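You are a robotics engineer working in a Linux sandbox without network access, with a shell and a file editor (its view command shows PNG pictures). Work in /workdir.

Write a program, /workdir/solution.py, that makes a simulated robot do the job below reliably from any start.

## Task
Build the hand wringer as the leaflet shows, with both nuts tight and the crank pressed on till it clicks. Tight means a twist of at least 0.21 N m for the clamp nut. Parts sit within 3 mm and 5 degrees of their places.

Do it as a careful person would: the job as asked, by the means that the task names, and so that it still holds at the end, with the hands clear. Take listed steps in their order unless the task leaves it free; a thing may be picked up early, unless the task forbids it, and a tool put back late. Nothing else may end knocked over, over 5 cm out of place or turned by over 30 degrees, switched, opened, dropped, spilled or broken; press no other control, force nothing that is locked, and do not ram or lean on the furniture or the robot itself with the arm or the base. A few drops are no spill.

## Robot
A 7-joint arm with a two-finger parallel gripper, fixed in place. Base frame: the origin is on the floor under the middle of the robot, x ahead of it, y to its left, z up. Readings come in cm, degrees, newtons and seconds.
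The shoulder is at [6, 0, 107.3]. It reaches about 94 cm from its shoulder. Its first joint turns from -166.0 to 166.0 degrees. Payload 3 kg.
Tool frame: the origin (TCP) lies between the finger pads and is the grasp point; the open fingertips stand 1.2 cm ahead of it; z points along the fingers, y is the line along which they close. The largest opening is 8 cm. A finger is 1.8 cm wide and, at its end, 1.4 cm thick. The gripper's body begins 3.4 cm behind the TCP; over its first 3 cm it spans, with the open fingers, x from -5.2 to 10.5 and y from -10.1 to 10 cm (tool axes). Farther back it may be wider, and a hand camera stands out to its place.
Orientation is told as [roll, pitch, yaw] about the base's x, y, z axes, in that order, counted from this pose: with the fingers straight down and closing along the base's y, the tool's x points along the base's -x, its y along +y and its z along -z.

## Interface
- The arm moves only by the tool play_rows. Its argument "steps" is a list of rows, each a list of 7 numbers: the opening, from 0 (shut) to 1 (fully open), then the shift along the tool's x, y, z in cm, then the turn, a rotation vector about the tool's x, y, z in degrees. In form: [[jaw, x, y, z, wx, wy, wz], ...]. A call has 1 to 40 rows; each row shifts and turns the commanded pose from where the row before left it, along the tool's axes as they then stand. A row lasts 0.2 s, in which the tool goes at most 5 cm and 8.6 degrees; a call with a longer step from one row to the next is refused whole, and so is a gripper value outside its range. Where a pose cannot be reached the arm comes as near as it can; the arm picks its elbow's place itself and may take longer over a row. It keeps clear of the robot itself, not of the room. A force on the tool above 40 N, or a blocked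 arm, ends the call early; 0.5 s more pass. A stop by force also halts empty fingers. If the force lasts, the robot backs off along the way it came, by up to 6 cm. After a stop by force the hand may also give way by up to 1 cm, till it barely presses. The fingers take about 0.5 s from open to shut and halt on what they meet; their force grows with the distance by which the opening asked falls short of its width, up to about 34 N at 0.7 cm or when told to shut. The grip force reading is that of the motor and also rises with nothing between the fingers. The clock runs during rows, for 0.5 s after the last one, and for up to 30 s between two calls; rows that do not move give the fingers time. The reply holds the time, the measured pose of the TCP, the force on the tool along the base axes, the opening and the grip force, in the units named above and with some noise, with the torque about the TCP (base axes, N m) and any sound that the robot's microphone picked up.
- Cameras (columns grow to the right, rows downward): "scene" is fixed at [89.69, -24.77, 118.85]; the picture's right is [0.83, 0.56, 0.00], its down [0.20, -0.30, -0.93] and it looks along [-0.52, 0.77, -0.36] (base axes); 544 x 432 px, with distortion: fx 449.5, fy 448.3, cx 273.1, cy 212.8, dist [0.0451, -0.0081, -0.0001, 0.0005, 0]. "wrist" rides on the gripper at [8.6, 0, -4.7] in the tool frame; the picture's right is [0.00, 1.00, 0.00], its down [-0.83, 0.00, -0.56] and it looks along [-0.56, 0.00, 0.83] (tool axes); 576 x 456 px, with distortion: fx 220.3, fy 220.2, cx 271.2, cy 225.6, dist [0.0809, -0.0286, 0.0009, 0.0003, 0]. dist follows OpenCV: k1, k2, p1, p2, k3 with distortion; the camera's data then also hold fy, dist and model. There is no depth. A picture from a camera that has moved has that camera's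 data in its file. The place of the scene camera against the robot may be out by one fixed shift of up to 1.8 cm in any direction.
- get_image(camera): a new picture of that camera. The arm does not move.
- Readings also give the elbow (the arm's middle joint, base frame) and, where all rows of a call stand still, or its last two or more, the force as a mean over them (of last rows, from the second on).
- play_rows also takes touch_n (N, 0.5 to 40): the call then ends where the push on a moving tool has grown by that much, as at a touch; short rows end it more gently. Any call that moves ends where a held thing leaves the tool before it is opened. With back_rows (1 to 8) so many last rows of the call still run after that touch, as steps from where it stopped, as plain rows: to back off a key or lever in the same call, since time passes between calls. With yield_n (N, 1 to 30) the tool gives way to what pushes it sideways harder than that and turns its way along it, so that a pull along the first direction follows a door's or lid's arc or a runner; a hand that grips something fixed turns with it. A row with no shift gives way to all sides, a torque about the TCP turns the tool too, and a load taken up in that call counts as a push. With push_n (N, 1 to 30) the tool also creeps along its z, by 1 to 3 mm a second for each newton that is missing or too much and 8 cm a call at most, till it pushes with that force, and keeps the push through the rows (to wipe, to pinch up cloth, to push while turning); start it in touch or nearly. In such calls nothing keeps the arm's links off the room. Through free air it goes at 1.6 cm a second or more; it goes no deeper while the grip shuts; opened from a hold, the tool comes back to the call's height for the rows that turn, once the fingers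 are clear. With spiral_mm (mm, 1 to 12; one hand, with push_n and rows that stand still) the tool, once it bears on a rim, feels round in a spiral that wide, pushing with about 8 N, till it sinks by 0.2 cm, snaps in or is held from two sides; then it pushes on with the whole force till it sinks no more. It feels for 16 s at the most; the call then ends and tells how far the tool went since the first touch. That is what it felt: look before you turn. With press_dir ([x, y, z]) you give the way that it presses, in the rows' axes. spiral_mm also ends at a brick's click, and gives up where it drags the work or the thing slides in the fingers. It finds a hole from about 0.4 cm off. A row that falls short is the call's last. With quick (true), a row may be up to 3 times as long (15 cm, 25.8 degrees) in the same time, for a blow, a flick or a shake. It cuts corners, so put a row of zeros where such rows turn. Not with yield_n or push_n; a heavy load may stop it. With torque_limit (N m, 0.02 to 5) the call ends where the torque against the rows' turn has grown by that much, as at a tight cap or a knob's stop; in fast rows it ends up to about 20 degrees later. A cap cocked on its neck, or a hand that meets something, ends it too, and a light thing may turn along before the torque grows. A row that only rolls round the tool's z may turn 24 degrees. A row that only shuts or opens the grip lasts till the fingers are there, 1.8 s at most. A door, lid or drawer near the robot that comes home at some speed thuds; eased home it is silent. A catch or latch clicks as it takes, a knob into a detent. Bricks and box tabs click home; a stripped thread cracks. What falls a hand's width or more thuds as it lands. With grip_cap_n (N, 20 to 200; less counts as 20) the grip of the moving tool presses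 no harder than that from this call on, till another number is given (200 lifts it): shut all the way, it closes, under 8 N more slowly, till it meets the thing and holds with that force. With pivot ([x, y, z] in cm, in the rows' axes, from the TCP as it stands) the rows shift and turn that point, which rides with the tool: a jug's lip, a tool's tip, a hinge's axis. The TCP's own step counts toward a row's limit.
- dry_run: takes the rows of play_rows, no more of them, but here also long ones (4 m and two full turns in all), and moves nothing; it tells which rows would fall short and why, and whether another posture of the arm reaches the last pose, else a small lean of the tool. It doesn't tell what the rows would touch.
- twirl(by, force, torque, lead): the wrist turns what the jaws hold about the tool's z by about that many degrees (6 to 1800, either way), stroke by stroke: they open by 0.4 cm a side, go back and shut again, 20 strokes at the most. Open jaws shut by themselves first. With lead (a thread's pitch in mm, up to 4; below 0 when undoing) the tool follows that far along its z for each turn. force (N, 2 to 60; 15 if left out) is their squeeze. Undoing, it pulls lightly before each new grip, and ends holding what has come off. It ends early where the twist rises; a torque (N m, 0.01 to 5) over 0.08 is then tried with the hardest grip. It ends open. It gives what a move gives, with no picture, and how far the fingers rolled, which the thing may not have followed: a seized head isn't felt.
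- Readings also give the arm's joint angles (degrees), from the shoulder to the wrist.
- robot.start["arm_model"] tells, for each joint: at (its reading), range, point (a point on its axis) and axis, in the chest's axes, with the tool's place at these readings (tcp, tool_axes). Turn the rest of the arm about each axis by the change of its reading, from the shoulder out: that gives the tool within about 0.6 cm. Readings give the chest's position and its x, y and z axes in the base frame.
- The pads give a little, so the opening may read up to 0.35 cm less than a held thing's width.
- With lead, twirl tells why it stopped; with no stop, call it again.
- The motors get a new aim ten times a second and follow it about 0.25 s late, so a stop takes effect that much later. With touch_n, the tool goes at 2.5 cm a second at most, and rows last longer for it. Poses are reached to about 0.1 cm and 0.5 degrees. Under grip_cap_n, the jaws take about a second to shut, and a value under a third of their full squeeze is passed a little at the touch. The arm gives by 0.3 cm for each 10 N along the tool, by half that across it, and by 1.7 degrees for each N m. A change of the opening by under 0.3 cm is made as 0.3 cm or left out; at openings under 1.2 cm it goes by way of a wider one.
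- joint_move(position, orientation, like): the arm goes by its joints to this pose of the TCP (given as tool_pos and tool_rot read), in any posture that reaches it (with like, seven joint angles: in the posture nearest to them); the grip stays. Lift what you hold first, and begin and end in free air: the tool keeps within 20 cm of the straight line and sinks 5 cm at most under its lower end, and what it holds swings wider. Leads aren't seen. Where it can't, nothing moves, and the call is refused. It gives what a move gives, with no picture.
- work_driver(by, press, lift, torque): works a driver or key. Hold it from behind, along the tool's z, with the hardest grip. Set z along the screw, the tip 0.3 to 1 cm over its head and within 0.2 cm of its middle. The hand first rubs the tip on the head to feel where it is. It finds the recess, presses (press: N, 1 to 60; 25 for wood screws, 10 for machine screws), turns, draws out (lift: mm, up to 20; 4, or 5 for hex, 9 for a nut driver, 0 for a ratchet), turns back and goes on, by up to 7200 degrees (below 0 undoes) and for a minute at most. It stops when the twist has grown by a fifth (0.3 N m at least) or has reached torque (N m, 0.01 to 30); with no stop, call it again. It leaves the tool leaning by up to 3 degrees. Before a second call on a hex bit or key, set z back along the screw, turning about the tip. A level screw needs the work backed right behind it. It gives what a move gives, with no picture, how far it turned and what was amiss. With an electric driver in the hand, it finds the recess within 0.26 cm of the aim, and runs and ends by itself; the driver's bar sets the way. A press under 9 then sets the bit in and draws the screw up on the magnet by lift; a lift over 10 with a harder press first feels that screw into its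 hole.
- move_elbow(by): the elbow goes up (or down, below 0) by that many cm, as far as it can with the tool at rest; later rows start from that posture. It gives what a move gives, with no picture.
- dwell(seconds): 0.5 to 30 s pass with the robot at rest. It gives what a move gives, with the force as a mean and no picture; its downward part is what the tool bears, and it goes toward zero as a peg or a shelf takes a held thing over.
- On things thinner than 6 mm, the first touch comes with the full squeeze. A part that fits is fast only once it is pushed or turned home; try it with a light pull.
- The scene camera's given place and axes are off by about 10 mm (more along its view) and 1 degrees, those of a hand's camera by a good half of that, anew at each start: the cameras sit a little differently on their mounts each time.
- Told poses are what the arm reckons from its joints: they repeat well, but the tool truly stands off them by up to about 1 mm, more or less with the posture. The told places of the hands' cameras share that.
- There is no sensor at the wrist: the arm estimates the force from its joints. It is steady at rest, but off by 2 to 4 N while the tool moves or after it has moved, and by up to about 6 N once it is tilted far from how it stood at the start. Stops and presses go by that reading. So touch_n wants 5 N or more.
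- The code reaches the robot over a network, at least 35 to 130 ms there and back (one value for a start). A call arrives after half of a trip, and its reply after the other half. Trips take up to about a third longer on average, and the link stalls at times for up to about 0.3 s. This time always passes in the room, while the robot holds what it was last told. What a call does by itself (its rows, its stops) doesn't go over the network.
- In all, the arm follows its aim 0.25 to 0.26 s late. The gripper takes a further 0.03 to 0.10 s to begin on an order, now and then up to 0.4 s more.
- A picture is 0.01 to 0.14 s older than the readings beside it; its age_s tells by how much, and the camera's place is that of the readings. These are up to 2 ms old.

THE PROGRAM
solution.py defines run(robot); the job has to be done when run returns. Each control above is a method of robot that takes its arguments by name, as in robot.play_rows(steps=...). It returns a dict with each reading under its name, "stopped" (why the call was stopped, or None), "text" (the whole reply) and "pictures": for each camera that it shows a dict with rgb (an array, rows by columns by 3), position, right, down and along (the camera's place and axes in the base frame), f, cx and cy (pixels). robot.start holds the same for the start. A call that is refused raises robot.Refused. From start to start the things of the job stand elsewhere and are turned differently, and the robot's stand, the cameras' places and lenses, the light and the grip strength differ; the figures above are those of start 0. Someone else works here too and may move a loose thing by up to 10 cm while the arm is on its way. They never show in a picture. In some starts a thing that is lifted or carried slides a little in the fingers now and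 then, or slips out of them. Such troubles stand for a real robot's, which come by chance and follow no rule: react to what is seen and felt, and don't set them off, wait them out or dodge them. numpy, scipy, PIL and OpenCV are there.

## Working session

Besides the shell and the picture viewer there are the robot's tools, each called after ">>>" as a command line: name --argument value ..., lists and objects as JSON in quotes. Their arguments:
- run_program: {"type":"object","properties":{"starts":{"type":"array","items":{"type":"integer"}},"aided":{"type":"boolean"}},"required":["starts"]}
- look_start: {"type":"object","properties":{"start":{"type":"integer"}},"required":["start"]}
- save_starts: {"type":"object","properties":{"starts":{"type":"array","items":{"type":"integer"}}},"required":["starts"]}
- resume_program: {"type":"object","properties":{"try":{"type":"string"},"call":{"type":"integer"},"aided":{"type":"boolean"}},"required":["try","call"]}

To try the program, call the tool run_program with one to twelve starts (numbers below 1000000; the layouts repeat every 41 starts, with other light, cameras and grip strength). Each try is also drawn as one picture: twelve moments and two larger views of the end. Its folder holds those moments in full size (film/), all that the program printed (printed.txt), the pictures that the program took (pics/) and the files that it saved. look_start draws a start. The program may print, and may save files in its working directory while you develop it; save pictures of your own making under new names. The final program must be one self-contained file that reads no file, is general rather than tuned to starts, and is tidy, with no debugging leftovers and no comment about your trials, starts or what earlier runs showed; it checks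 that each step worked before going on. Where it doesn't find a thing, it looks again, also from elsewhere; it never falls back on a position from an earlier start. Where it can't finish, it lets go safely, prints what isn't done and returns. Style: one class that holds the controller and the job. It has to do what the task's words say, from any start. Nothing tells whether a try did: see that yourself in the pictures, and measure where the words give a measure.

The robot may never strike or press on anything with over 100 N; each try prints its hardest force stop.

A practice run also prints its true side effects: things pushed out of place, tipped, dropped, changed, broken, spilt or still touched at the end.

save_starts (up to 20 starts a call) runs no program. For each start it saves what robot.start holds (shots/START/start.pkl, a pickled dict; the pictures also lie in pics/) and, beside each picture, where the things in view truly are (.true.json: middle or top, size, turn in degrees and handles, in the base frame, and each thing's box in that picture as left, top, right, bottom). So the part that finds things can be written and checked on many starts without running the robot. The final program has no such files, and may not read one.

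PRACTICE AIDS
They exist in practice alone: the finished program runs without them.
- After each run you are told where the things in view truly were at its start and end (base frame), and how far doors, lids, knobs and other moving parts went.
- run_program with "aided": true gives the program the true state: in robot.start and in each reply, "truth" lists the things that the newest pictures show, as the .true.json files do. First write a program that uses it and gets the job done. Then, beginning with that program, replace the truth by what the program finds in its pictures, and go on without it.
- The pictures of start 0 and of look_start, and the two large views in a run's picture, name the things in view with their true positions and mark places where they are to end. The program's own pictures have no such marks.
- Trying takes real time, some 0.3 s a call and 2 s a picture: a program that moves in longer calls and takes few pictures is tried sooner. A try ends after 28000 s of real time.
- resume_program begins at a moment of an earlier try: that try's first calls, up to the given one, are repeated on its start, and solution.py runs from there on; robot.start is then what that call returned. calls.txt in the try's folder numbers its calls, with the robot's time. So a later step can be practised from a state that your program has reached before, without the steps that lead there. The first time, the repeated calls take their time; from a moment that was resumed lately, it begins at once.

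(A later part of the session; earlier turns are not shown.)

```bash
cd /workdir; cat > stats.py <<'E'
import pickle,json,cv2,numpy as np
names={}
for s in range(43):
    d=pickle.load(open(f'shots/{s}/start.pkl','rb'))
    t=json.load(open(f'shots/{s}/pics/000_scene.true.json'))['things']+json.load(open(f'shots/{s}/pics/000_wrist.true.json'))['things']
    u={}
    for x in t:
        u[(x['name'],tuple(x['centre']))]=x
        names.setdefault(x['name'],set()).add((tuple(x['size']),x['tilt'],tuple(x['foot_top_z']),tuple(k for k in x if k!='box')))
    far=max(np.hypot(x['centre'][0]-6,x['centre'][1]) for x in u.values() if 'leaflet' not in x['name'])
    near=min(np.hypot(x['centre'][0]-6,x['centre'][1]) for x in u.values())
    print(s,d['tool_pos'],d['chest position'][2],d['pictures']['scene']['position'],len(u),'far %.0f near %.0f'%(far,near),[(x['name'][-7:],x['centre'][:2],x['yaw']) for x in u.values() if x['name'] in('drive roller','wringer frame','wringer crank')])
for n,v in names.items(): print(n,v)
E
python3 stats.py
```

```text
0 [34.76, 14.84, 110.31] 107.31 [ 89.69 -24.77 118.85] 12 far 79 near 49 [(' roller', [35.8, 46.6], -127.0), ('r crank', [32.3, 68.0], 34.0)]
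1 [8.73, 41.2, 112.4] 107.31 [ 53.93 -36.19 113.22] 12 far 85 near 47 [(' roller', [39.7, 43.5], -132.0), ('r crank', [31.8, 64.7], 40.0)]
2 [4.47, 48.09, 111.9] 107.31 [ 47.78 -40.18 119.93] 13 far 83 near 35 [(' roller', [24.0, 44.4], -131.0), ('r crank', [19.4, 69.1], 59.0)]
3 [55.11, 1.91, 107.67] 107.32 [ 44.41 -59.99 122.67] 14 far 70 near 36 [(' roller', [49.3, 7.0], 175.0), ('r crank', [67.5, 32.5], -32.0)]
4 [37.86, 40.27, 111.07] 107.31 [ 45.29 -58.2  130.72] 12 far 84 near 50 [(' roller', [62.4, 8.0], 169.0), ('r crank', [83.5, 32.5], -32.0)]
5 [-1.97, 47.94, 107.82] 107.3 [ 70.35 -38.24 129.55] 13 far 77 near 32 [(' roller', [24.9, 32.7], -134.0), ('r crank', [23.8, 65.9], 84.0)]
6 [40.56, 26.8, 117.88] 107.3 [-46.78  23.01 129.21] 12 far 63 near 25 [(' roller', [29.5, 30.5], -134.0), ('r crank', [25.7, 54.6], 43.0)]
7 [-7.49, 44.94, 107.4] 107.28 [-50.43 138.36 135.2 ] 12 far 79 near 35 [(' roller', [28.7, 34.8], -134.0), ('r crank', [19.4, 66.7], 58.0)]
8 [32.55, 45.57, 107.6] 107.3 [ 62.24 -62.56 133.61] 14 far 73 near 31 [(' roller', [31.0, 36.8], -135.0), ('r crank', [22.8, 65.3], 53.0)]
9 [36.84, 31.17, 117.25] 107.29 [106.84 -32.87 124.69] 12 far 80 near 44 [(' roller', [26.0, 45.0], -138.0), ('r crank', [21.3, 68.2], 60.0)]
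10 [40.19, 8.5, 109.35] 107.3 [  49.76 -109.78  139.63] 13 far 82 near 43 [(' roller', [39.1, 37.6], -131.0), ('r crank', [30.2, 66.0], 56.0)]
11 [38.57, -7.84, 110.05] 107.3 [ 63.01 155.38 120.19] 12 far 84 near 43 [(' roller', [45.3, 27.1], -176.0), ('r crank', [65.7, 59.7], -18.0)]
12 [39.72, 10.36, 109.25] 107.27 [ 10.22  89.32 116.39] 13 far 69 near 35 [(' roller', [48.8, 4.0], 174.0), ('r crank', [68.9, 28.6], 25.0)]
13 [44.12, -12.82, 117.08] 107.31 [-12.53 -54.28 119.07] 12 far 70 near 28 [(' roller', [40.9, -0.5], -177.0), ('r crank', [56.7, 27.2], -4.0)]
14 [38.48, 30.22, 113.73] 107.31 [-67.07 124.49 137.13] 13 far 86 near 47 [(' roller', [32.1, 49.3], -134.0), ('r crank', [32.6, 79.0], 26.0)]
15 [48.36, 18.09, 108.07] 107.32 [-54.54  57.1  121.05] 12 far 82 near 45 [(' roller', [27.0, 45.1], -144.0), ('r crank', [30.4, 71.7], 25.0)]
16 [-1.15, 51.21, 116.77] 107.3 [ 53.18 -37.23 123.91] 12 far 73 near 39 [(' roller', [19.1, 49.4], -128.0), ('r crank', [21.5, 65.5], 21.0)]
17 [-1.4, 48.49, 109.52] 107.3 [ 52.47 -72.31 139.95] 12 far 84 near 46 [(' roller', [32.4, 44.9], -133.0), ('r crank', [30.2, 71.4], 34.0)]
18 [38.38, -16.93, 110.22] 107.3 [ 48.19 -72.35 127.7 ] 13 far 83 near 50 [(' roller', [62.1, -1.9], -173.0), ('r crank', [76.8, 20.3], 36.0)]
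19 [35.59, -33.02, 115.91] 107.31 [-30.48 -55.81 127.37] 12 far 73 near 35 [(' roller', [40.8, -19.3], 115.0), ('r crank', [68.3, -18.7], -49.0)]
20 [-8.9, 44.88, 117.76] 107.3 [ 57.   -27.67 118.42] 12 far 80 near 40 [(' roller', [16.8, 43.8], -135.0), ('r crank', [20.1, 72.1], 59.0)]
21 [39.96, 9.42, 113.1] 107.28 [ 40.9  -37.91 123.32] 12 far 75 near 37 [(' roller', [18.0, 40.9], -132.0), ('r crank', [14.7, 68.1], 27.0)]
22 [34.6, 43.97, 111.31] 107.3 [ 77.88 -44.08 131.23] 13 far 77 near 39 [(' roller', [39.8, 29.1], -154.0), ('r crank', [38.9, 48.1], 25.0)]
23 [12.93, 46.19, 112.04] 107.27 [-48.41  46.73 120.5 ] 12 far 79 near 37 [(' roller', [37.7, 30.4], -130.0), ('r crank', [34.6, 56.0], 65.0)]
24 [28.42, 40.77, 112.5] 107.31 [ 30.12 -34.09 122.7 ] 13 far 77 near 49 [(' roller', [21.4, 56.5], -145.0), ('r crank', [22.7, 75.2], 38.0)]
25 [52.92, -8.71, 110.2] 107.32 [ 43.83 -68.31 121.64] 13 far 76 near 42 [(' roller', [53.7, 5.8], 178.0), ('r crank', [62.3, 34.0], 6.0)]
26 [30.27, -37.86, 110.01] 107.28 [-35.79 -33.55 117.05] 13 far 80 near 40 [(' roller', [42.4, -28.9], 138.0), ('r crank', [70.9, -36.9], -42.0)]
27 [37.67, -3.7, 113.64] 107.29 [ -0.18 -70.98 120.98] 13 far 81 near 34 [(' roller', [45.9, 2.7], 171.0), ('r crank', [65.5, 23.7], 10.0)]
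28 [38.93, 13.13, 110.81] 107.3 [  9.79 -65.15 124.36] 13 far 77 near 40 [(' roller', [51.9, 5.3], -180.0), ('r crank', [60.8, 23.0], 16.0)]
29 [40.01, -3.28, 115.66] 107.3 [ -4.27 -53.38 113.82] 12 far 85 near 40 [(' roller', [57.9, 9.1], 180.0), ('r crank', [74.6, 28.3], -1.0)]
30 [26.89, 36.51, 115.53] 107.29 [ 53.94 -56.96 129.16] 12 far 76 near 37 [(' roller', [45.7, 22.7], -131.0), ('r crank', [39.8, 49.0], 14.0)]
31 [37.79, 13.11, 116.53] 107.31 [ 63.81 -28.35 126.  ] 12 far 82 near 44 [(' roller', [32.4, 45.9], -135.0), ('r crank', [26.0, 67.9], 43.0)]
32 [50.21, -5.51, 112.42] 107.3 [ 37.93 -53.24 128.84] 12 far 80 near 41 [(' roller', [36.0, 36.2], -128.0), ('r crank', [29.6, 57.7], 40.0)]
33 [42.6, 20.77, 115.67] 107.29 [ 28.03 -68.78 110.23] 13 far 81 near 41 [(' roller', [53.0, 6.6], -173.0), ('r crank', [76.1, 32.0], -7.0)]
34 [45.68, 12.73, 116.57] 107.3 [ -3.82 -94.93 135.  ] 13 far 74 near 37 [(' roller', [46.5, 13.4], 173.0), ('r crank', [60.8, 32.5], -31.0)]
35 [46.41, 20.8, 108.94] 107.32 [-69.9   97.19 142.89] 12 far 78 near 33 [(' roller', [22.6, 44.6], -143.0), ('r crank', [29.1, 68.8], 44.0)]
36 [38.2, 18.81, 116.06] 107.31 [ 69.09 -29.78 124.48] 12 far 78 near 40 [(' roller', [27.9, 40.3], -132.0), ('r crank', [16.3, 62.9], 17.0)]
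37 [36.03, -32.46, 110.3] 107.29 [-17.19 -49.05 111.13] 12 far 74 near 37 [(' roller', [48.8, 11.1], 178.0), ('r crank', [65.2, 31.9], -2.0)]
38 [12.55, -46.03, 116.93] 107.3 [-23.16 -74.91 131.86] 12 far 77 near 39 [(' roller', [40.2, -31.8], 132.0), ('r crank', [66.2, -29.6], -53.0)]
39 [-4.87, 48.13, 110.95] 107.3 [104.11 -24.2  146.21] 12 far 81 near 45 [(' roller', [29.7, 45.1], -93.0), ('r crank', [4.6, 59.5], 108.0)]
40 [34.07, -20.86, 106.98] 107.3 [-34.27 -31.47 124.09] 13 far 80 near 46 [(' roller', [42.7, -36.8], 148.0), ('r crank', [66.1, -30.6], -67.0)]
41 [37.28, 17.32, 115.65] 107.32 [ 91.67 -58.44 139.98] 12 far 79 near 49 [(' roller', [35.8, 46.6], -127.0), ('r crank', [32.3, 68.0], 34.0)]
42 [19.79, 44.04, 111.18] 107.29 [ 49.53 -32.72 129.28] 13 far 85 near 47 [(' roller', [39.7, 43.5], -132.0), ('r crank', [31.8, 64.7], 40.0)]
drive roller {((3.8, 3.8, 26.2), 90, (74.6, 78.8), ('name', 'centre', 'size', 'yaw', 'tilt', 'foot_top_z'))}
top roller {((3.8, 3.8, 24.4), 90, (74.6, 78.8), ('name', 'centre', 'size', 'yaw', 'tilt', 'foot_top_z'))}
bronze block {((1.9, 3.0, 2.2), 0, (74.0, 76.2), ('name', 'centre', 'size', 'yaw', 'tilt', 'foot_top_z'))}
pressure block {((1.9, 3.0, 2.8), 0, (74.0, 76.8), ('name', 'centre', 'size', 'yaw', 'tilt', 'foot_top_z'))}
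pressure spring {((1.5, 1.5, 2.4), 0, (74.0, 76.4), ('name', 'centre', 'size', 'yaw', 'tilt', 'foot_top_z'))}
wringer beam {((25.0, 4.6, 1.2), 0, (74.0, 75.2), ('name', 'centre', 'size', 'yaw', 'tilt', 'foot_top_z'))}
clamp nut {((3.0, 3.0, 1.6), 0, (74.0, 75.6), ('name', 'centre', 'size', 'yaw', 'tilt', 'foot_top_z'))}
wringer crank {((7.7, 2.1, 6.6), 90, (74.0, 76.1), ('name', 'centre', 'size', 'yaw', 'tilt', 'foot_top_z'))}
roller rest {((16.6, 11.6, 1.4), 0, (74.0, 75.4), ('name', 'centre', 'size', 'yaw', 'tilt', 'foot_top_z'))}
wringer leaflet {((42.0, 19.3, 26.5), 0, (74.0, 100.5), ('name', 'centre', 'size', 'yaw', 'tilt', 'foot_top_z'))}
```

```bash
cd /workdir; cat > base.py <<'E'
import numpy as np, cv2, pickle, time
from scipy.spatial.transform import Rotation as Rot
R0=np.diag([-1.,1.,-1.])
def rot_of(rpy): return Rot.from_euler('xyz',rpy,degrees=True).as_matrix()@R0
def rpy_of(R): return Rot.from_matrix(R@R0).as_euler('xyz',degrees=True)
CAM_P=np.array([8.6,0,-4.7])
CAM_R=np.array([[0,1,0],[-0.8273,0,-0.5617],[-0.5617,0,0.8273]]).T
class B:
    def __init__(s,robot):
        s.r=robot; s.last=robot.start; s.jaw=1.0; s.n=0; s.log=[]
    @property
    def p(s): return np.array(s.last['tool_pos'],float)
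    @property
    def R(s): return rot_of(s.last['tool_rot'])
    def rows(s,p0,Ra,p1,Rb,jaw,step=4.5,ang=8.0):
        rv=Rot.from_matrix(Ra.T@Rb).as_rotvec()
        n=int(max(1,np.ceil(np.linalg.norm(p1-p0)/step),np.ceil(np.degrees(np.linalg.norm(rv))/ang)))
        out=[];Rc=Ra
        for i in range(n):
            d=Rc.T@((p1-p0)/n)
            out.append([jaw,*d,*np.degrees(rv/n)])
            Rc=Rc@Rot.from_rotvec(rv/n).as_matrix()
        return [[float(v) for v in r] for r in out]
    def go(s,p,R=None,jaw=None,step=4.5,**kw):
        if jaw is not None: s.jaw=jaw
        R=s.R if R is None else R
        rows=s.rows(s.p,s.R,np.array(p,float),R,s.jaw,step)
        while rows:
            s.last=s.r.play_rows(steps=rows[:40],**kw); rows=rows[40:]
            if s.last['stopped']: print('stopped',s.last['stopped']); break
        e=s.p-p
        print('go',np.round(p,2),'err',np.round(e,2),np.round(np.degrees(Rot.from_matrix(R.T@s.R).as_rotvec()),2),'F',s.last['ft_force'],'w',s.last['width'],'q',s.last['joint angles'],'t',s.last['clock'])
        return s.last
    def look(s,target,azim,elev,dist):
        """camera looks at target along heading azim, elev degrees below level"""
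        a,e=np.radians(azim),np.radians(elev)
        al=np.array([np.cos(a)*np.cos(e),np.sin(a)*np.cos(e),-np.sin(e)])
        right=np.array([-np.sin(a),np.cos(a),0])
        down=np.cross(al,right)
        Rc=np.array([right,down,al]).T
        R=Rc@CAM_R.T
        return np.array(target)-al*dist-R@CAM_P,R
    def shot(s,name='',cam='wrist'):
        r=s.r.get_image(camera=cam)
        s.log.append(dict(name=name,cam=cam,**{k:v for k,v in r.items()}))
        return r
    def save(s): pickle.dump(s.log,open('log.pkl','wb'))
E
cat > ex1.py <<'E'
def run(robot):
    b=B(robot)
    print(robot.start.keys(), robot.start.get('truth'))
    r=b.go(b.p+[0,0,5]); print(r.keys(), r['text'], r.get('pictures',{}).keys())
    L=np.array([87.3,8.8,87.3]); az=6
    u=np.array([-np.sin(np.radians(az)),np.cos(np.radians(az)),0]); f=np.array([np.cos(np.radians(az)),np.sin(np.radians(az)),0])
    up=f*0.55+np.array([0,0,0.83])
    L=L-f*1
    p,R=b.look(L,az,40,30); b.go(p,R); r=b.shot('leaf'); print(r['text'],r.keys())
    b.shot('scene','scene')
    for k,(a,c) in enumerate([(14,7),(5,7),(-5,7),(-14,7),(-14,-1),(-5,-1),(5,-1),(14,-1)]):
        p,R=b.look(L+u*a+up*c,az,42,16.5); b.go(p,R); b.shot('leaf%d'%k)
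    b.go(b.p+[-5,0,8])
    b.save()
E
cat base.py ex1.py > solution.py
```

```text
(no output)
```

>>> run_program --starts '[3]' --aided true

```text
start 3: the program ran to its end; ended at 16 s after 21 calls; force stops 0; side effects: none; picture: runs/005_start3/film.png
truly, at the start (base frame, cm): drive roller middle [49.3, 7.0, 76.7], turned 175.0 degrees; top roller middle [43.0, 8.5, 76.7], turned 175.0 degrees; bronze block middle [36.4, 30.3, 75.1], turned -159.0 degrees; pressure block middle [50.3, 26.0, 75.4], turned 16.0 degrees; pressure spring middle [72.7, 17.7, 75.2], turned -72.0 degrees; bronze block middle [41.0, -8.3, 75.1], turned -14.0 degrees; pressure block middle [58.6, -12.8, 75.4], turned 154.0 degrees; pressure spring middle [57.9, -7.4, 75.2], turned 55.0 degrees; wringer beam middle [45.8, 43.9, 74.6], turned 80.0 degrees; clamp nut middle [72.0, 6.7, 74.8], turned 95.0 degrees; clamp nut middle [70.3, 1.0, 74.8], turned 142.0 degrees; wringer crank middle [67.5, 32.5, 75.0], turned -32.0 degrees; roller rest middle [46.0, 8.2, 74.7], turned -95.0 degrees; wringer leaflet middle [87.3, 8.8, 87.3], turned -84.0 degrees
truly, at the end (base frame, cm): drive roller middle [49.3, 7.0, 76.7], turned 175.0 degrees; top roller middle [43.0, 8.5, 76.7], turned 175.0 degrees; bronze block middle [36.4, 30.3, 75.1], turned -159.0 degrees; pressure block middle [50.3, 26.0, 75.4], turned 16.0 degrees; pressure spring middle [72.7, 17.7, 75.2], turned -72.0 degrees; bronze block middle [41.0, -8.3, 75.1], turned -14.0 degrees; pressure block middle [58.6, -12.8, 75.4], turned 154.0 degrees; pressure spring middle [57.9, -7.4, 75.2], turned 55.0 degrees; wringer beam middle [45.8, 43.9, 74.6], turned 80.0 degrees; clamp nut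 middle [72.0, 6.7, 74.8], turned 95.0 degrees; clamp nut middle [70.3, 1.0, 74.8], turned 142.0 degrees; wringer crank middle [67.5, 32.5, 75.0], turned -32.0 degrees; wringer leaflet middle [87.3, 8.8, 87.3], turned -84.0 degrees; roller rest middle [46.0, 8.2, 74.7], turned -95.0 degrees
'tilt': 0, 'foot_top_z': [74.0, 75.4]}, {'name': 'wringer leaflet', 'centre': [87.3, 8.8, 87.3], 'size': [42.0, 19.3, 26.5], 'yaw': -84.0, 'tilt': 0, 'foot_top_z': [74.0, 100.5]}]
go [ 55.11   1.91 112.67] err [-0.02  0.01 -0.01] [ 0.  -0.1  0. ] F [0.1, -1.5, -0.5] w 8.0 q [2.0, -11.8, 0.2, 123.6, 0.0, 68.2, 2.2] t 1.0
dict_keys(['stopped', 'text', 'clock', 'tool_pos', 'tool_rot', 'ft_force', 'wrist_torque', 'width', 'grip_force', 'joint angles', 'elbow', "joints allow a turn about the tool's z of", 'chest position', 'chest axes', 'truth', 'pictures']) clock: 1.0
tool_pos: [55.09, 1.92, 112.66]
tool_rot: [0.0, -0.1, 0.0]
ft_force: [0.1, -1.5, -0.5]
wrist_torque: [0.34, -0.01, -0.14]
width: 8.0
grip_force: 0.1
joint angles: [2.0, -11.8, 0.2, 123.6, 0.0, 68.2, 2.2]
elbow: [7.62, 0.1, 139.91]
joints allow a turn about the tool's z of: [120.0, -210.0]
chest position: [0.01, 0.0, 107.32]
chest axes: [[1.0, 0.0, -0.0001], [0.0, 1.0, 0.0], [0.0001, 0.0, 1.0]] dict_keys([])
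go [ 72.95   7.29 104.41] err [ 0.03 -0.01  0.  ] [0.23 0.33 0.1 ] F [-0.8, -0.5, 0.5] w 8.0 q [4.3, 15.7, 2.1, 106.5, -1.3, 42.4, 1.3] t 2.6
taken dict_keys(['stopped', 'text', 'taken', 'truth', 'pictures'])
go [ 85.9   22.73 101.64] err [-0.07  0.09 -0.  ] [-0.32 -0.17 -0.1 ] F [-1.4, -0.5, -1.9] w 8.0 q [14.9, 53.2, 3.0, 48.9, -5.1, 64.1, 12.0] t 4.8
go [ 86.84  13.78 101.64] err [ 0.03 -0.02  0.07] [-0.05 -0.17 -0.19] F [-1.1, -0.9, -2.4] w 8.0 q [8.1, 49.0, 3.0, 56.2, -3.6, 60.8, 5.0] t 6.2
go [ 87.88   3.83 101.64] err [-0.02  0.08  0.05] [ 0.05 -0.07  0.19] F [-0.5, -0.6, -0.9] w 8.0 q [0.9, 48.9, 3.0, 56.5, -1.7, 60.7, -2.6] t 7.5
go [ 88.82  -5.12 101.64] err [-0.01 -0.08  0.04] [-0.02 -0.07 -0.1 ] F [-1.6, -1.0, -0.6] w 8.0 q [-5.6, 53.3, 3.1, 48.6, 0.0, 64.4, -10.2] t 8.9
go [84.45 -5.58 95.  ] err [-0.05 -0.03 -0.01] [ 0.17 -0.07  0.29] F [-0.8, -1.9, -1.3] w 8.0 q [-6.8, 43.3, 3.1, 76.2, 0.4, 47.0, -10.7] t 10.1
go [83.51  3.37 95.  ] err [ 0.02 -0.06 -0.05] [ 0.08  0.23 -0.1 ] F [-1.8, -1.0, -1.7] w 8.0 q [0.1, 41.2, 2.9, 79.8, -1.6, 45.4, -3.0] t 11.4
go [82.46 13.32 95.  ] err [-0.05  0.14  0.07] [-0.05  0.23 -0.19] F [-2.5, 0.2, -1.0] w 8.0 q [8.0, 41.0, 2.7, 79.9, -3.7, 45.6, 6.0] t 12.9
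go [81.52 22.27 95.  ] err [ 0.04 -0.12 -0.  ] [ 0.1  -0.37  0.  ] F [-1.2, -2.9, -1.4] w 8.0 q [15.1, 43.4, 2.2, 75.9, -5.7, 46.9, 14.0] t 14.1
go [ 76.56  22.15 103.  ] err [-0.08  0.01  0.06] [-0.22  0.   -0.1 ] F [-0.4, -1.5, -1.1] w 8.0 q [15.6, 28.7, 2.8, 88.3, -5.5, 49.2, 14.9] t 15.6
```

```bash
cd /workdir; ls -R runs/005_start3; cat runs/005_start3/calls.txt | head; python3 -c "
import pickle,cv2,numpy as np
L=pickle.load(open('runs/005_start3/log.pkl','rb'))
print(L[0].keys(), L[0]['pictures'].keys())
ims=[l['pictures'][l['cam']]['rgb'][:,:,::-1] for l in L]
cv2.imwrite('pics/a.png',cv2.resize(ims[0],None,fx=2.5,fy=2.5,interpolation=cv2.INTER_CUBIC))
for k in range(2):
  cv2.imwrite(f'pics/b{k}.png',np.vstack([np.hstack([cv2.resize(ims[2+k*4+j*2+i][:400],None,fx=1.6,fy=1.6,interpolation=cv2.INTER_CUBIC) for i in range(2)]) for j in range(2)]))
"
```

```text
runs/005_start3:
calls.txt
film
film.png
log.pkl
pics
printed.txt
solution.py

runs/005_start3/film:
00_0s.png
01_0s.png
02_3s.png
03_3s.png
04_3s.png
05_9s.png
06_9s.png
07_14s.png
08_14s.png
09_14s.png
10_16s.png
11_16s.png

runs/005_start3/pics:
000_scene.json
000_scene.png
000_wrist.json
000_wrist.png
003_wrist.json
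003_wrist.png
004_scene.json
004_scene.png
006_wrist.json
006_wrist.png
008_wrist.json
008_wrist.png
010_wrist.json
010_wrist.png
013_wrist.json
013_wrist.png
015_wrist.json
015_wrist.png
017_wrist.json
017_wrist.png
019_wrist.json
019_wrist.png
022_wrist.json
022_wrist.png
1 1.0 s play_rows
2 2.6 s play_rows
3 2.8 s get_image
4 2.9 s get_image
5 4.8 s play_rows
6 4.9 s get_image
7 6.2 s play_rows
8 6.3 s get_image
9 7.5 s play_rows
10 7.7 s get_image
dict_keys(['name', 'cam', 'stopped', 'text', 'taken', 'truth', 'pictures']) dict_keys(['wrist'])
```

View /workdir/pics/a.png

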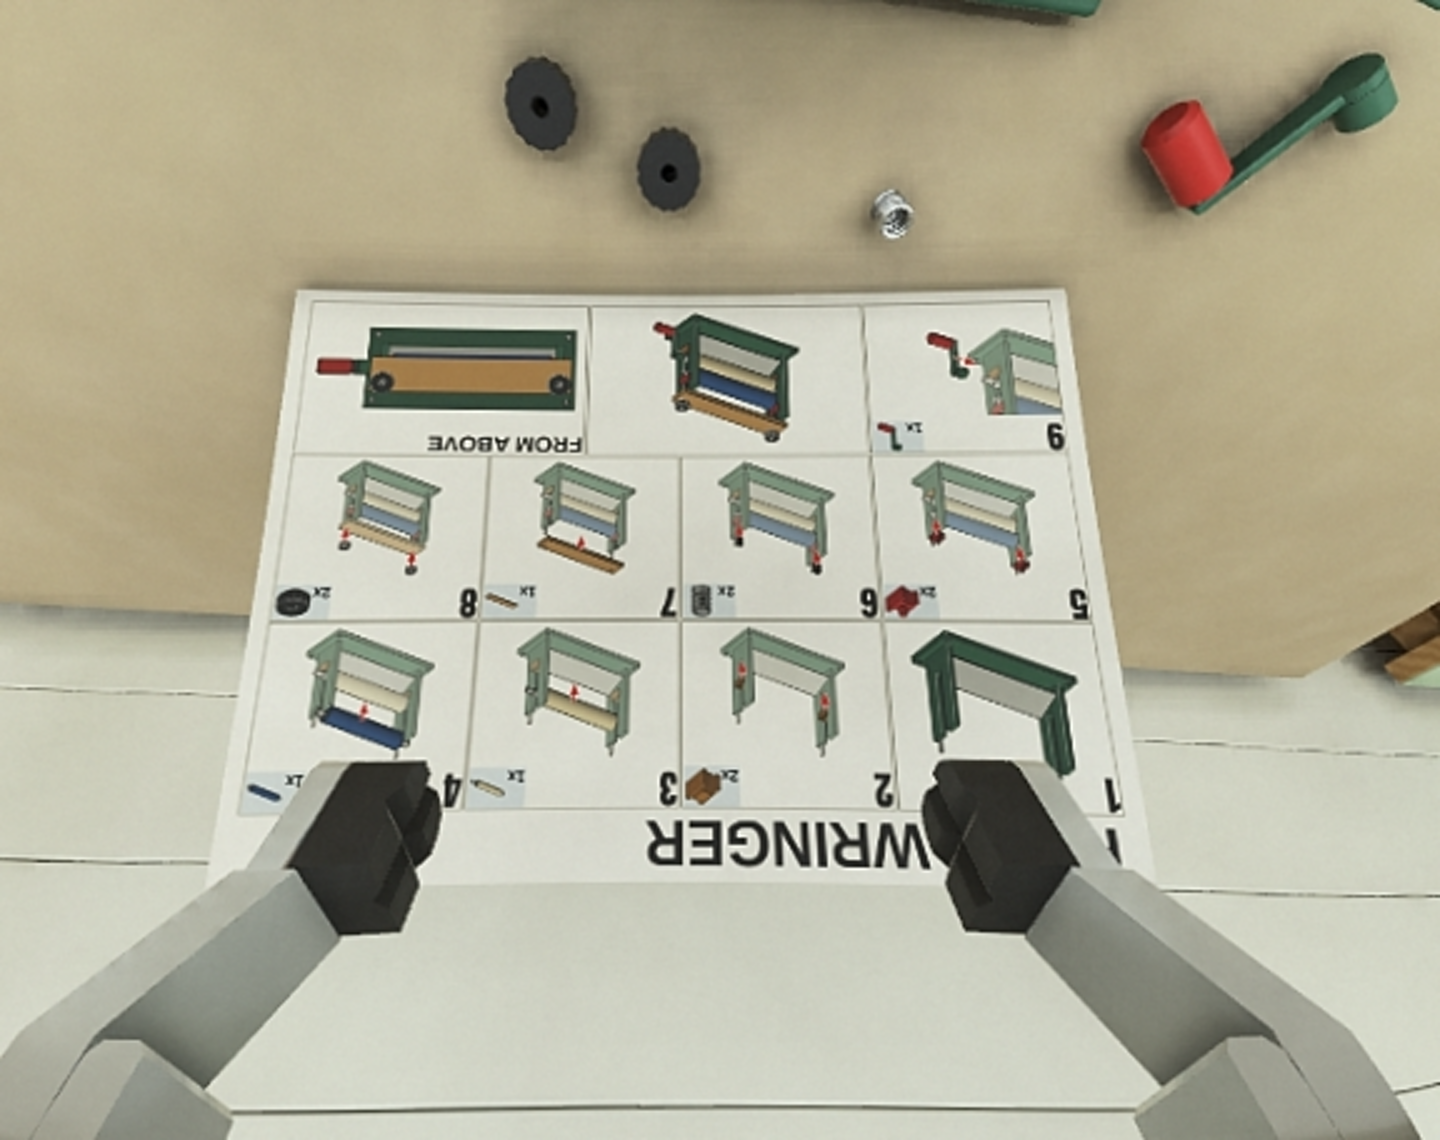

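View /workdir/pics/b0.png

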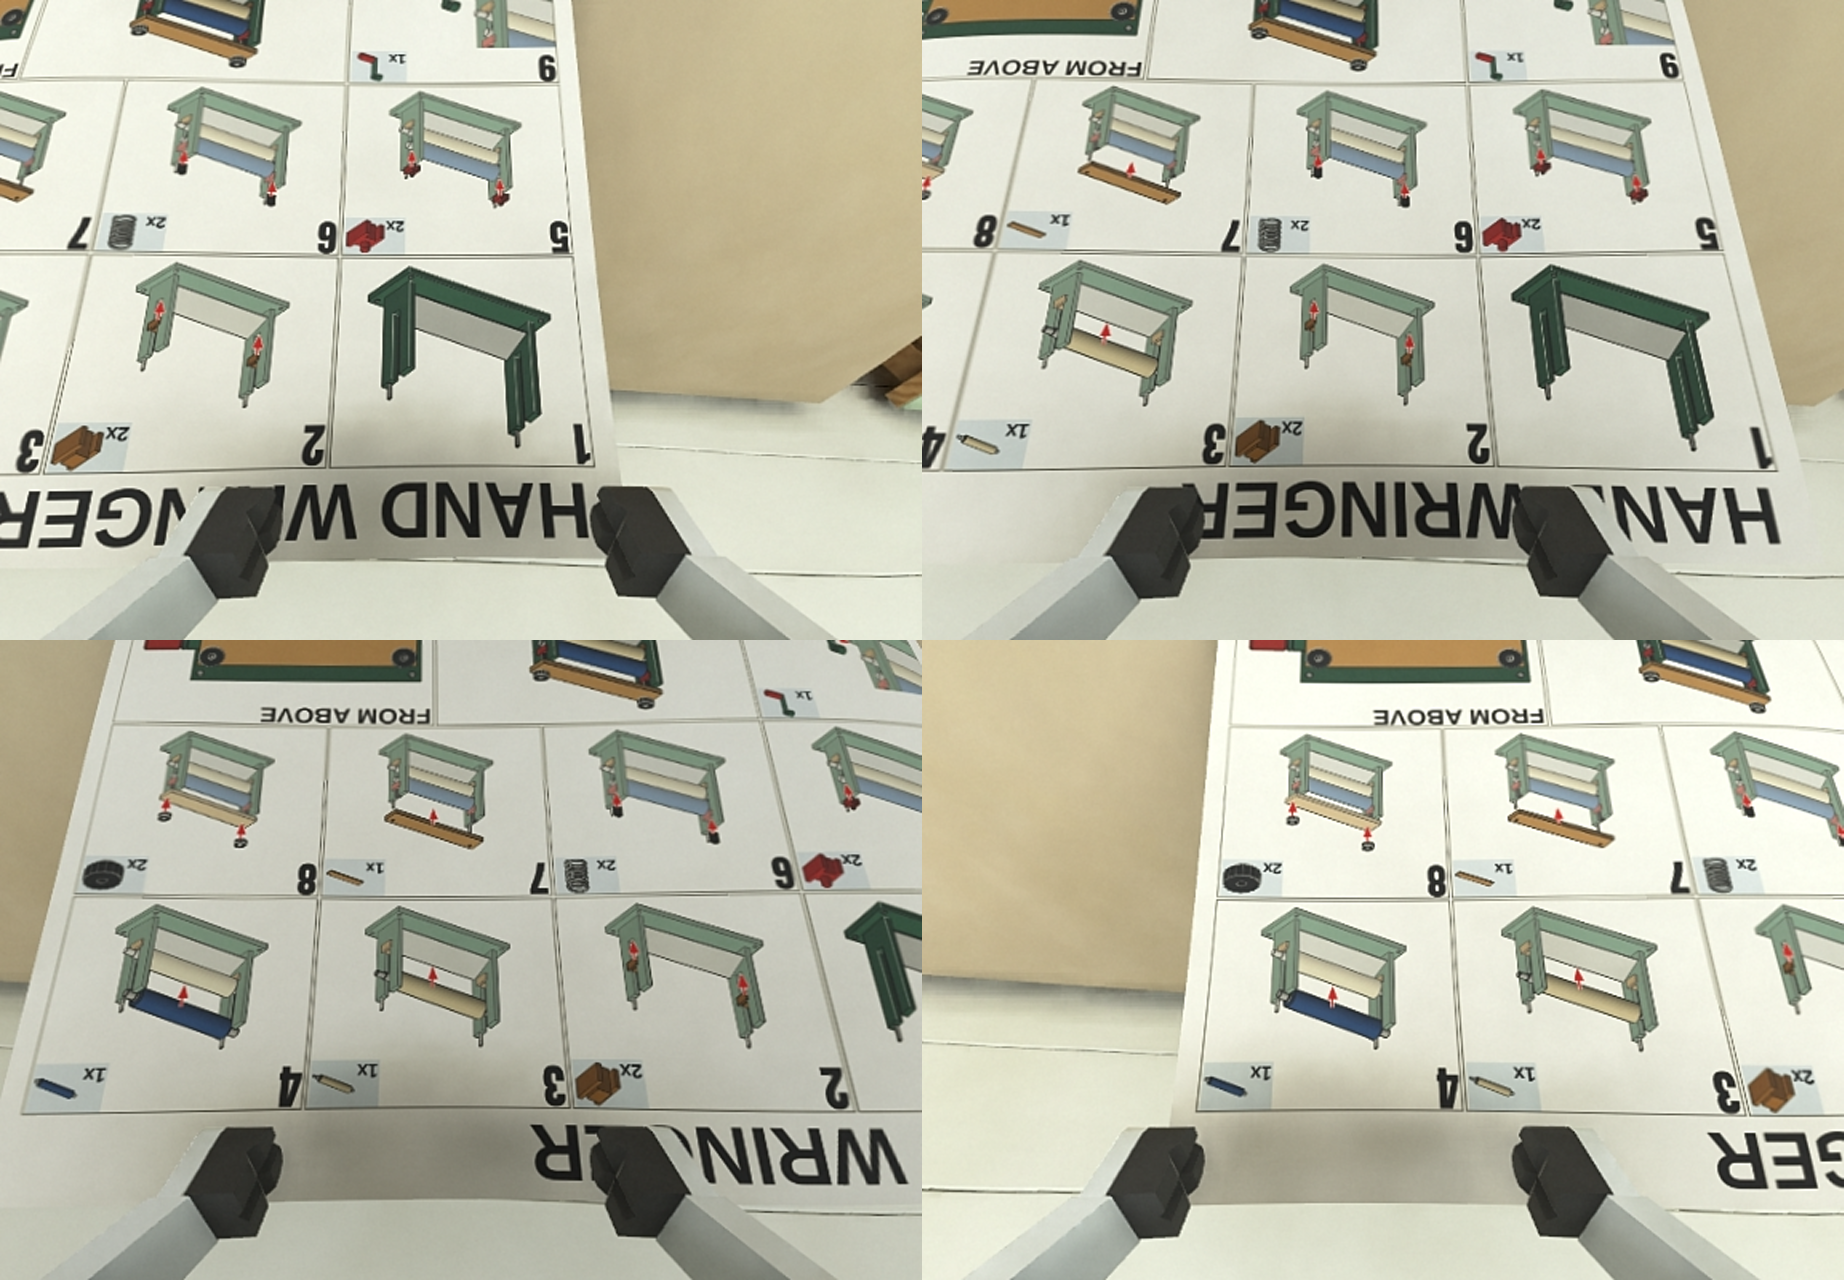

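View /workdir/pics/b1.png

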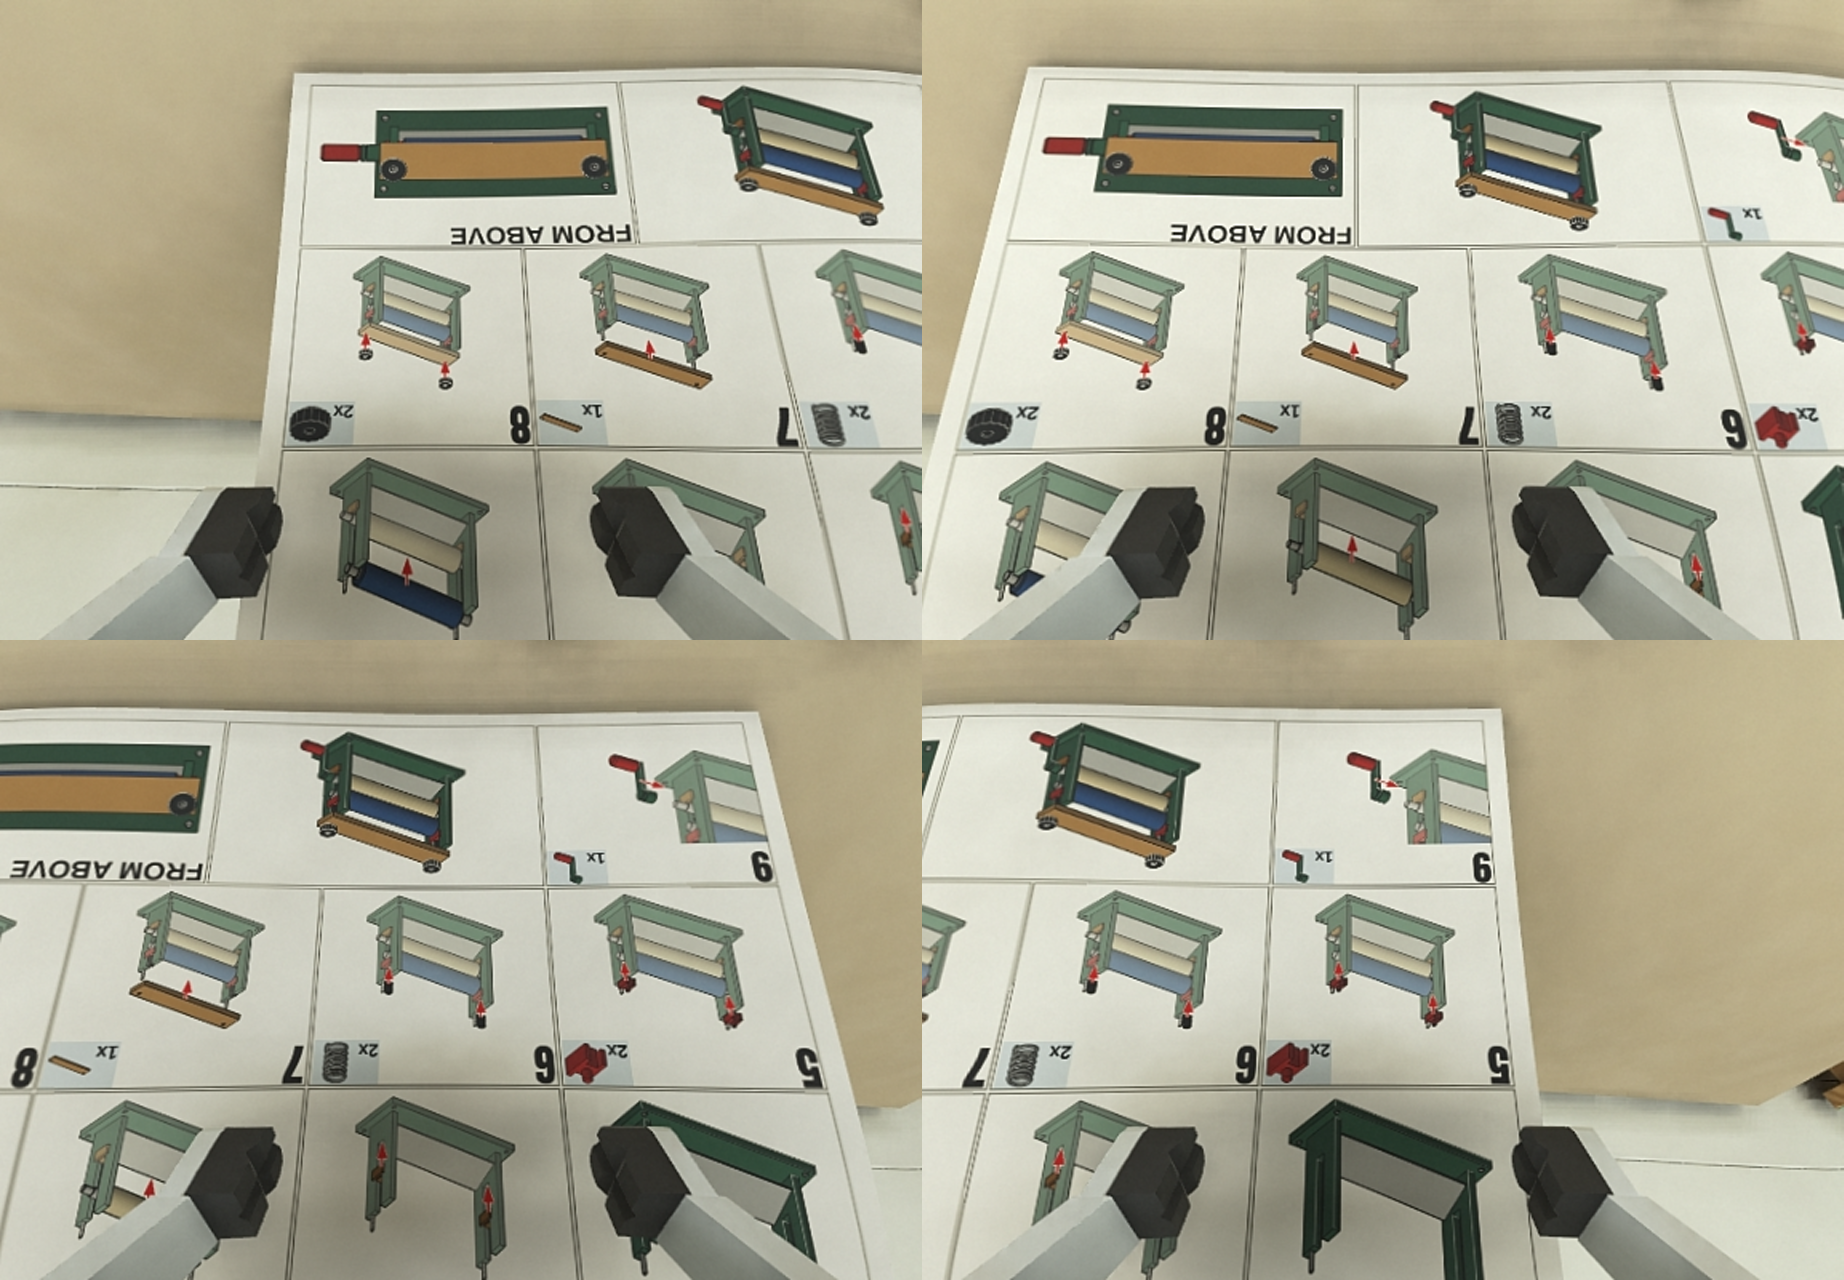

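```bash
cd /workdir; cat > ex1.py <<'E'
def run(robot):
    b=B(robot)
    L=np.array([87.3,8.8,87.3]); az=6
    u=np.array([-np.sin(np.radians(az)),np.cos(np.radians(az)),0]); f=np.array([np.cos(np.radians(az)),np.sin(np.radians(az)),0])
    up=f*0.55+np.array([0,0,0.83])
    L=L-f*1
    for k,(a,c) in enumerate([(14,-7),(1,-7),(-13,-7),(-5,-1),(5,-1),(14,-1),(5,8)]):
        p,R=b.look(L+u*a+up*(c+3),az,25,13.0); b.go(p,R); b.shot('leaf%d'%k)
    b.go(b.p+[-8,0,10])
    # top views
    for name,t,az,el,d in [('frame',[61,6.5,80],0,80,26),('frameL',[61,17,88],0,75,16),('frameR',[61,-4,88],0,75,16),
        ('frameRs',[61,-4,86],70,50,20),('frameRs2',[61,-4,86],90,70,18),('pb',[58.6,-12.8,75.4],20,70,13),('bb',[41,-8.3,75.1],0,70,13),('rollR',[48,-4,77],20,70,14),('rollL',[47,19,77],0,70,14),('beam',[45.8,43.9,74.6],0,70,20),('crank',[67.5,32.5,75],20,70,14),('crank2',[67.5,32.5,75],-50,60,15)]:
        p,R=b.look(t,az,el,d)
        b.go([b.p[0],b.p[1],max(b.p[2],100)]); b.go([p[0],p[1],max(p[2],100)],R); b.go(p,R); b.shot(name)
    b.go(b.p+[0,0,15])
    b.save()
E
cat base.py ex1.py > solution.py
```

```text
(no output)
```

>>> run_program --starts '[3]' --aided true

```text
start 3: the program ran to its end; ended at 74 s after 64 calls; force stops 1, the hardest at 98 N; side effects: none; picture: runs/006_start3/film.png
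truly, at the start (base frame, cm): drive roller middle [49.3, 7.0, 76.7], turned 175.0 degrees; top roller middle [43.0, 8.5, 76.7], turned 175.0 degrees; bronze block middle [36.4, 30.3, 75.1], turned -159.0 degrees; pressure block middle [50.3, 26.0, 75.4], turned 16.0 degrees; pressure spring middle [72.7, 17.7, 75.2], turned -72.0 degrees; bronze block middle [41.0, -8.3, 75.1], turned -14.0 degrees; pressure block middle [58.6, -12.8, 75.4], turned 154.0 degrees; pressure spring middle [57.9, -7.4, 75.2], turned 55.0 degrees; wringer beam middle [45.8, 43.9, 74.6], turned 80.0 degrees; clamp nut middle [72.0, 6.7, 74.8], turned 95.0 degrees; clamp nut middle [70.3, 1.0, 74.8], turned 142.0 degrees; wringer crank middle [67.5, 32.5, 75.0], turned -32.0 degrees; roller rest middle [46.0, 8.2, 74.7], turned -95.0 degrees; wringer leaflet middle [87.3, 8.8, 87.3], turned -84.0 degrees
truly, at the end (base frame, cm): drive roller middle [49.3, 7.0, 76.7], turned 175.0 degrees; top roller middle [43.0, 8.5, 76.7], turned 175.0 degrees; bronze block middle [36.4, 30.3, 75.1], turned -159.0 degrees; pressure block middle [50.3, 26.0, 75.4], turned 16.0 degrees; pressure spring middle [72.7, 17.7, 75.2], turned -72.0 degrees; bronze block middle [41.0, -8.3, 75.1], turned -14.0 degrees; pressure block middle [58.6, -12.8, 75.4], turned 154.0 degrees; pressure spring middle [57.9, -7.4, 75.2], turned 55.0 degrees; wringer beam middle [45.8, 43.9, 74.6], turned 80.0 degrees; clamp nut middle [72.0, 6.7, 74.8], turned 95.0 degrees; clamp nut middle [70.3, 1.0, 74.8], turned 142.0 degrees; wringer crank middle [67.5, 32.5, 75.0], turned -32.0 degrees; wringer leaflet middle [87.3, 8.8, 87.3], turned -84.0 degrees; roller rest middle [46.0, 8.2, 74.7], turned -95.0 degrees
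3.3, -6.8] t 44.5
go [ 43.75  -8.28 100.  ] err [-0.06  0.04  0.01] [ 0.02 -0.2  -0.1 ] F [0.1, 0.0, -1.5] w 8.0 q [-14.1, -14.7, 2.8, 143.8, -2.1, 64.8, -10.7] t 46.4
go [ 50.25  -3.18 100.  ] err [-0.05 -0.07  0.05] [ 0.03 -0.27  0.29] F [-1.3, -1.7, -1.5] w 8.0 q [-9.1, -5.6, 6.8, 134.0, -5.1, 64.5, -19.4] t 48.4
stopped stopped in row 4: the force on the tool passed its limit at 98 N (the readings are from after the stop); the commanded pose is now the measured one
go [50.25 -3.18 83.49] err [-0.06 -0.1   2.39] [-0.07  0.03  0.29] F [-1.5, -0.6, -0.4] w 8.0 q [-8.9, 10.5, 6.0, 138.9, -9.3, 44.2, -15.2] t 49.9
go [ 50.19  -3.28 100.  ] err [ 0.11 -0.04 -0.07] [-0.03  0.7   0.1 ] F [-1.6, -0.6, -1.1] w 8.0 q [-8.5, -4.8, 6.3, 133.2, -5.5, 65.6, -19.1] t 51.6
go [ 49.4  19.  100. ] err [-0.02  0.14  0.03] [-0.05  0.03 -0.19] F [-1.0, -0.6, -0.4] w 8.0 q [3.3, -0.4, 18.6, 127.9, 6.0, 65.8, 18.6] t 53.3
go [49.4  19.   83.49] err [ 0.03 -0.11  0.01] [-0.25 -0.18  0.19] F [-0.9, -0.2, 0.3] w 8.0 q [4.9, 18.2, 16.7, 133.2, 0.3, 42.3, 21.5] t 54.8
go [ 49.43  18.89 100.  ] err [0.01 0.01 0.  ] [0. 0. 0.] F [-0.7, -1.1, -0.4] w 8.0 q [3.7, -0.6, 17.9, 128.2, 6.1, 65.4, 18.6] t 57.2
go [ 46.15  43.9  100.  ] err [ 0.01  0.15 -0.1 ] [ 0.22 -0.17 -0.1 ] F [-0.9, -1.4, -1.4] w 8.0 q [20.3, 19.8, 27.3, 104.1, 1.1, 68.0, 46.3] t 59.0
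go [46.15 43.9  86.73] err [-0.06 -0.14 -0.04] [ 0.05  0.33 -0.19] F [-1.1, -1.1, 0.2] w 8.0 q [21.0, 31.3, 26.0, 109.0, -3.8, 52.9, 47.2] t 60.2
go [ 46.09  43.76 100.  ] err [-0.03  0.06 -0.01] [-0.1 -0.1 -0. ] F [-0.4, -2.3, -0.9] w 8.0 q [18.9, 19.5, 28.5, 104.6, 1.4, 68.0, 46.1] t 61.6
go [ 69.75  33.32 100.  ] err [-0.15  0.03  0.16] [0.25 0.13 0.19] F [-1.1, -1.6, -0.9] w 8.0 q [16.7, 49.8, 20.1, 53.2, -12.5, 93.2, 12.9] t 64.2
go [69.75 33.32 81.49] err [ 0.15 -0.05  0.01] [-0.22  0.03  0.1 ] F [-1.4, -1.2, 0.8] w 8.0 q [15.5, 61.1, 19.5, 61.4, -15.5, 74.3, 13.6] t 66.5
go [ 69.9   33.27 100.  ] err [-0.06 -0.02 -0.03] [0. 0. 0.] F [0.0, -1.7, -2.3] w 8.0 q [16.3, 50.2, 20.4, 52.9, -12.5, 92.9, 12.6] t 68.3
go [ 67.97  31.94 100.  ] err [-0.02 -0.01 -0.01] [-0.3   0.03  0.  ] F [-0.4, 0.0, -1.7] w 8.0 q [15.9, 30.9, 13.1, 86.0, -2.9, 64.4, 78.5] t 70.7
go [67.97 31.94 82.68] err [-0.02 -0.03 -0.01] [ 0.11  0.13 -0.1 ] F [-1.5, -0.5, 0.2] w 8.0 q [17.6, 44.7, 10.6, 89.9, -4.5, 47.3, 78.3] t 72.3
go [67.95 31.91 97.67] err [-0.04  0.02 -0.04] [0. 0. 0.] F [-2.9, -1.3, -0.6] w 8.0 q [17.2, 32.3, 11.5, 87.1, -2.2, 62.2, 77.9] t 73.9
```

```bash
cd /workdir; cat > show.py <<'E'
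import pickle,cv2,numpy as np,sys
def load(run): return pickle.load(open(f'runs/{run}/log.pkl','rb'))
def img(l): return np.ascontiguousarray(l['pictures'][l['cam']]['rgb'][:,:,::-1])
def sheet(ims,cols,out):
    h=max(i.shape[0] for i in ims); w=max(i.shape[1] for i in ims)
    rows=(len(ims)+cols-1)//cols
    S=np.zeros((rows*h,cols*w,3),np.uint8)
    for k,i in enumerate(ims): S[k//cols*h:k//cols*h+i.shape[0],k%cols*w:k%cols*w+i.shape[1]]=i
    cv2.imwrite(out,S)
def crop(im,x0,y0,x1,y1,z): return cv2.resize(im[y0:y1,x0:x1],None,fx=z,fy=z,interpolation=cv2.INTER_CUBIC)
E
python3 -c "
from show import *
L=load('006_start3')
print([l['name'] for l in L])
sheet([crop(img(l),150,20,400,220,2.4)[::-1,::-1] for l in L[:6]],3,'pics/a.png')
sheet([img(l)[:400] for l in L[7:]],3,'pics/b.png')
"
```

```text
['leaf0', 'leaf1', 'leaf2', 'leaf3', 'leaf4', 'leaf5', 'leaf6', 'frame', 'frameL', 'frameR', 'frameRs', 'frameRs2', 'pb', 'bb', 'rollR', 'rollL', 'beam', 'crank', 'crank2']
```

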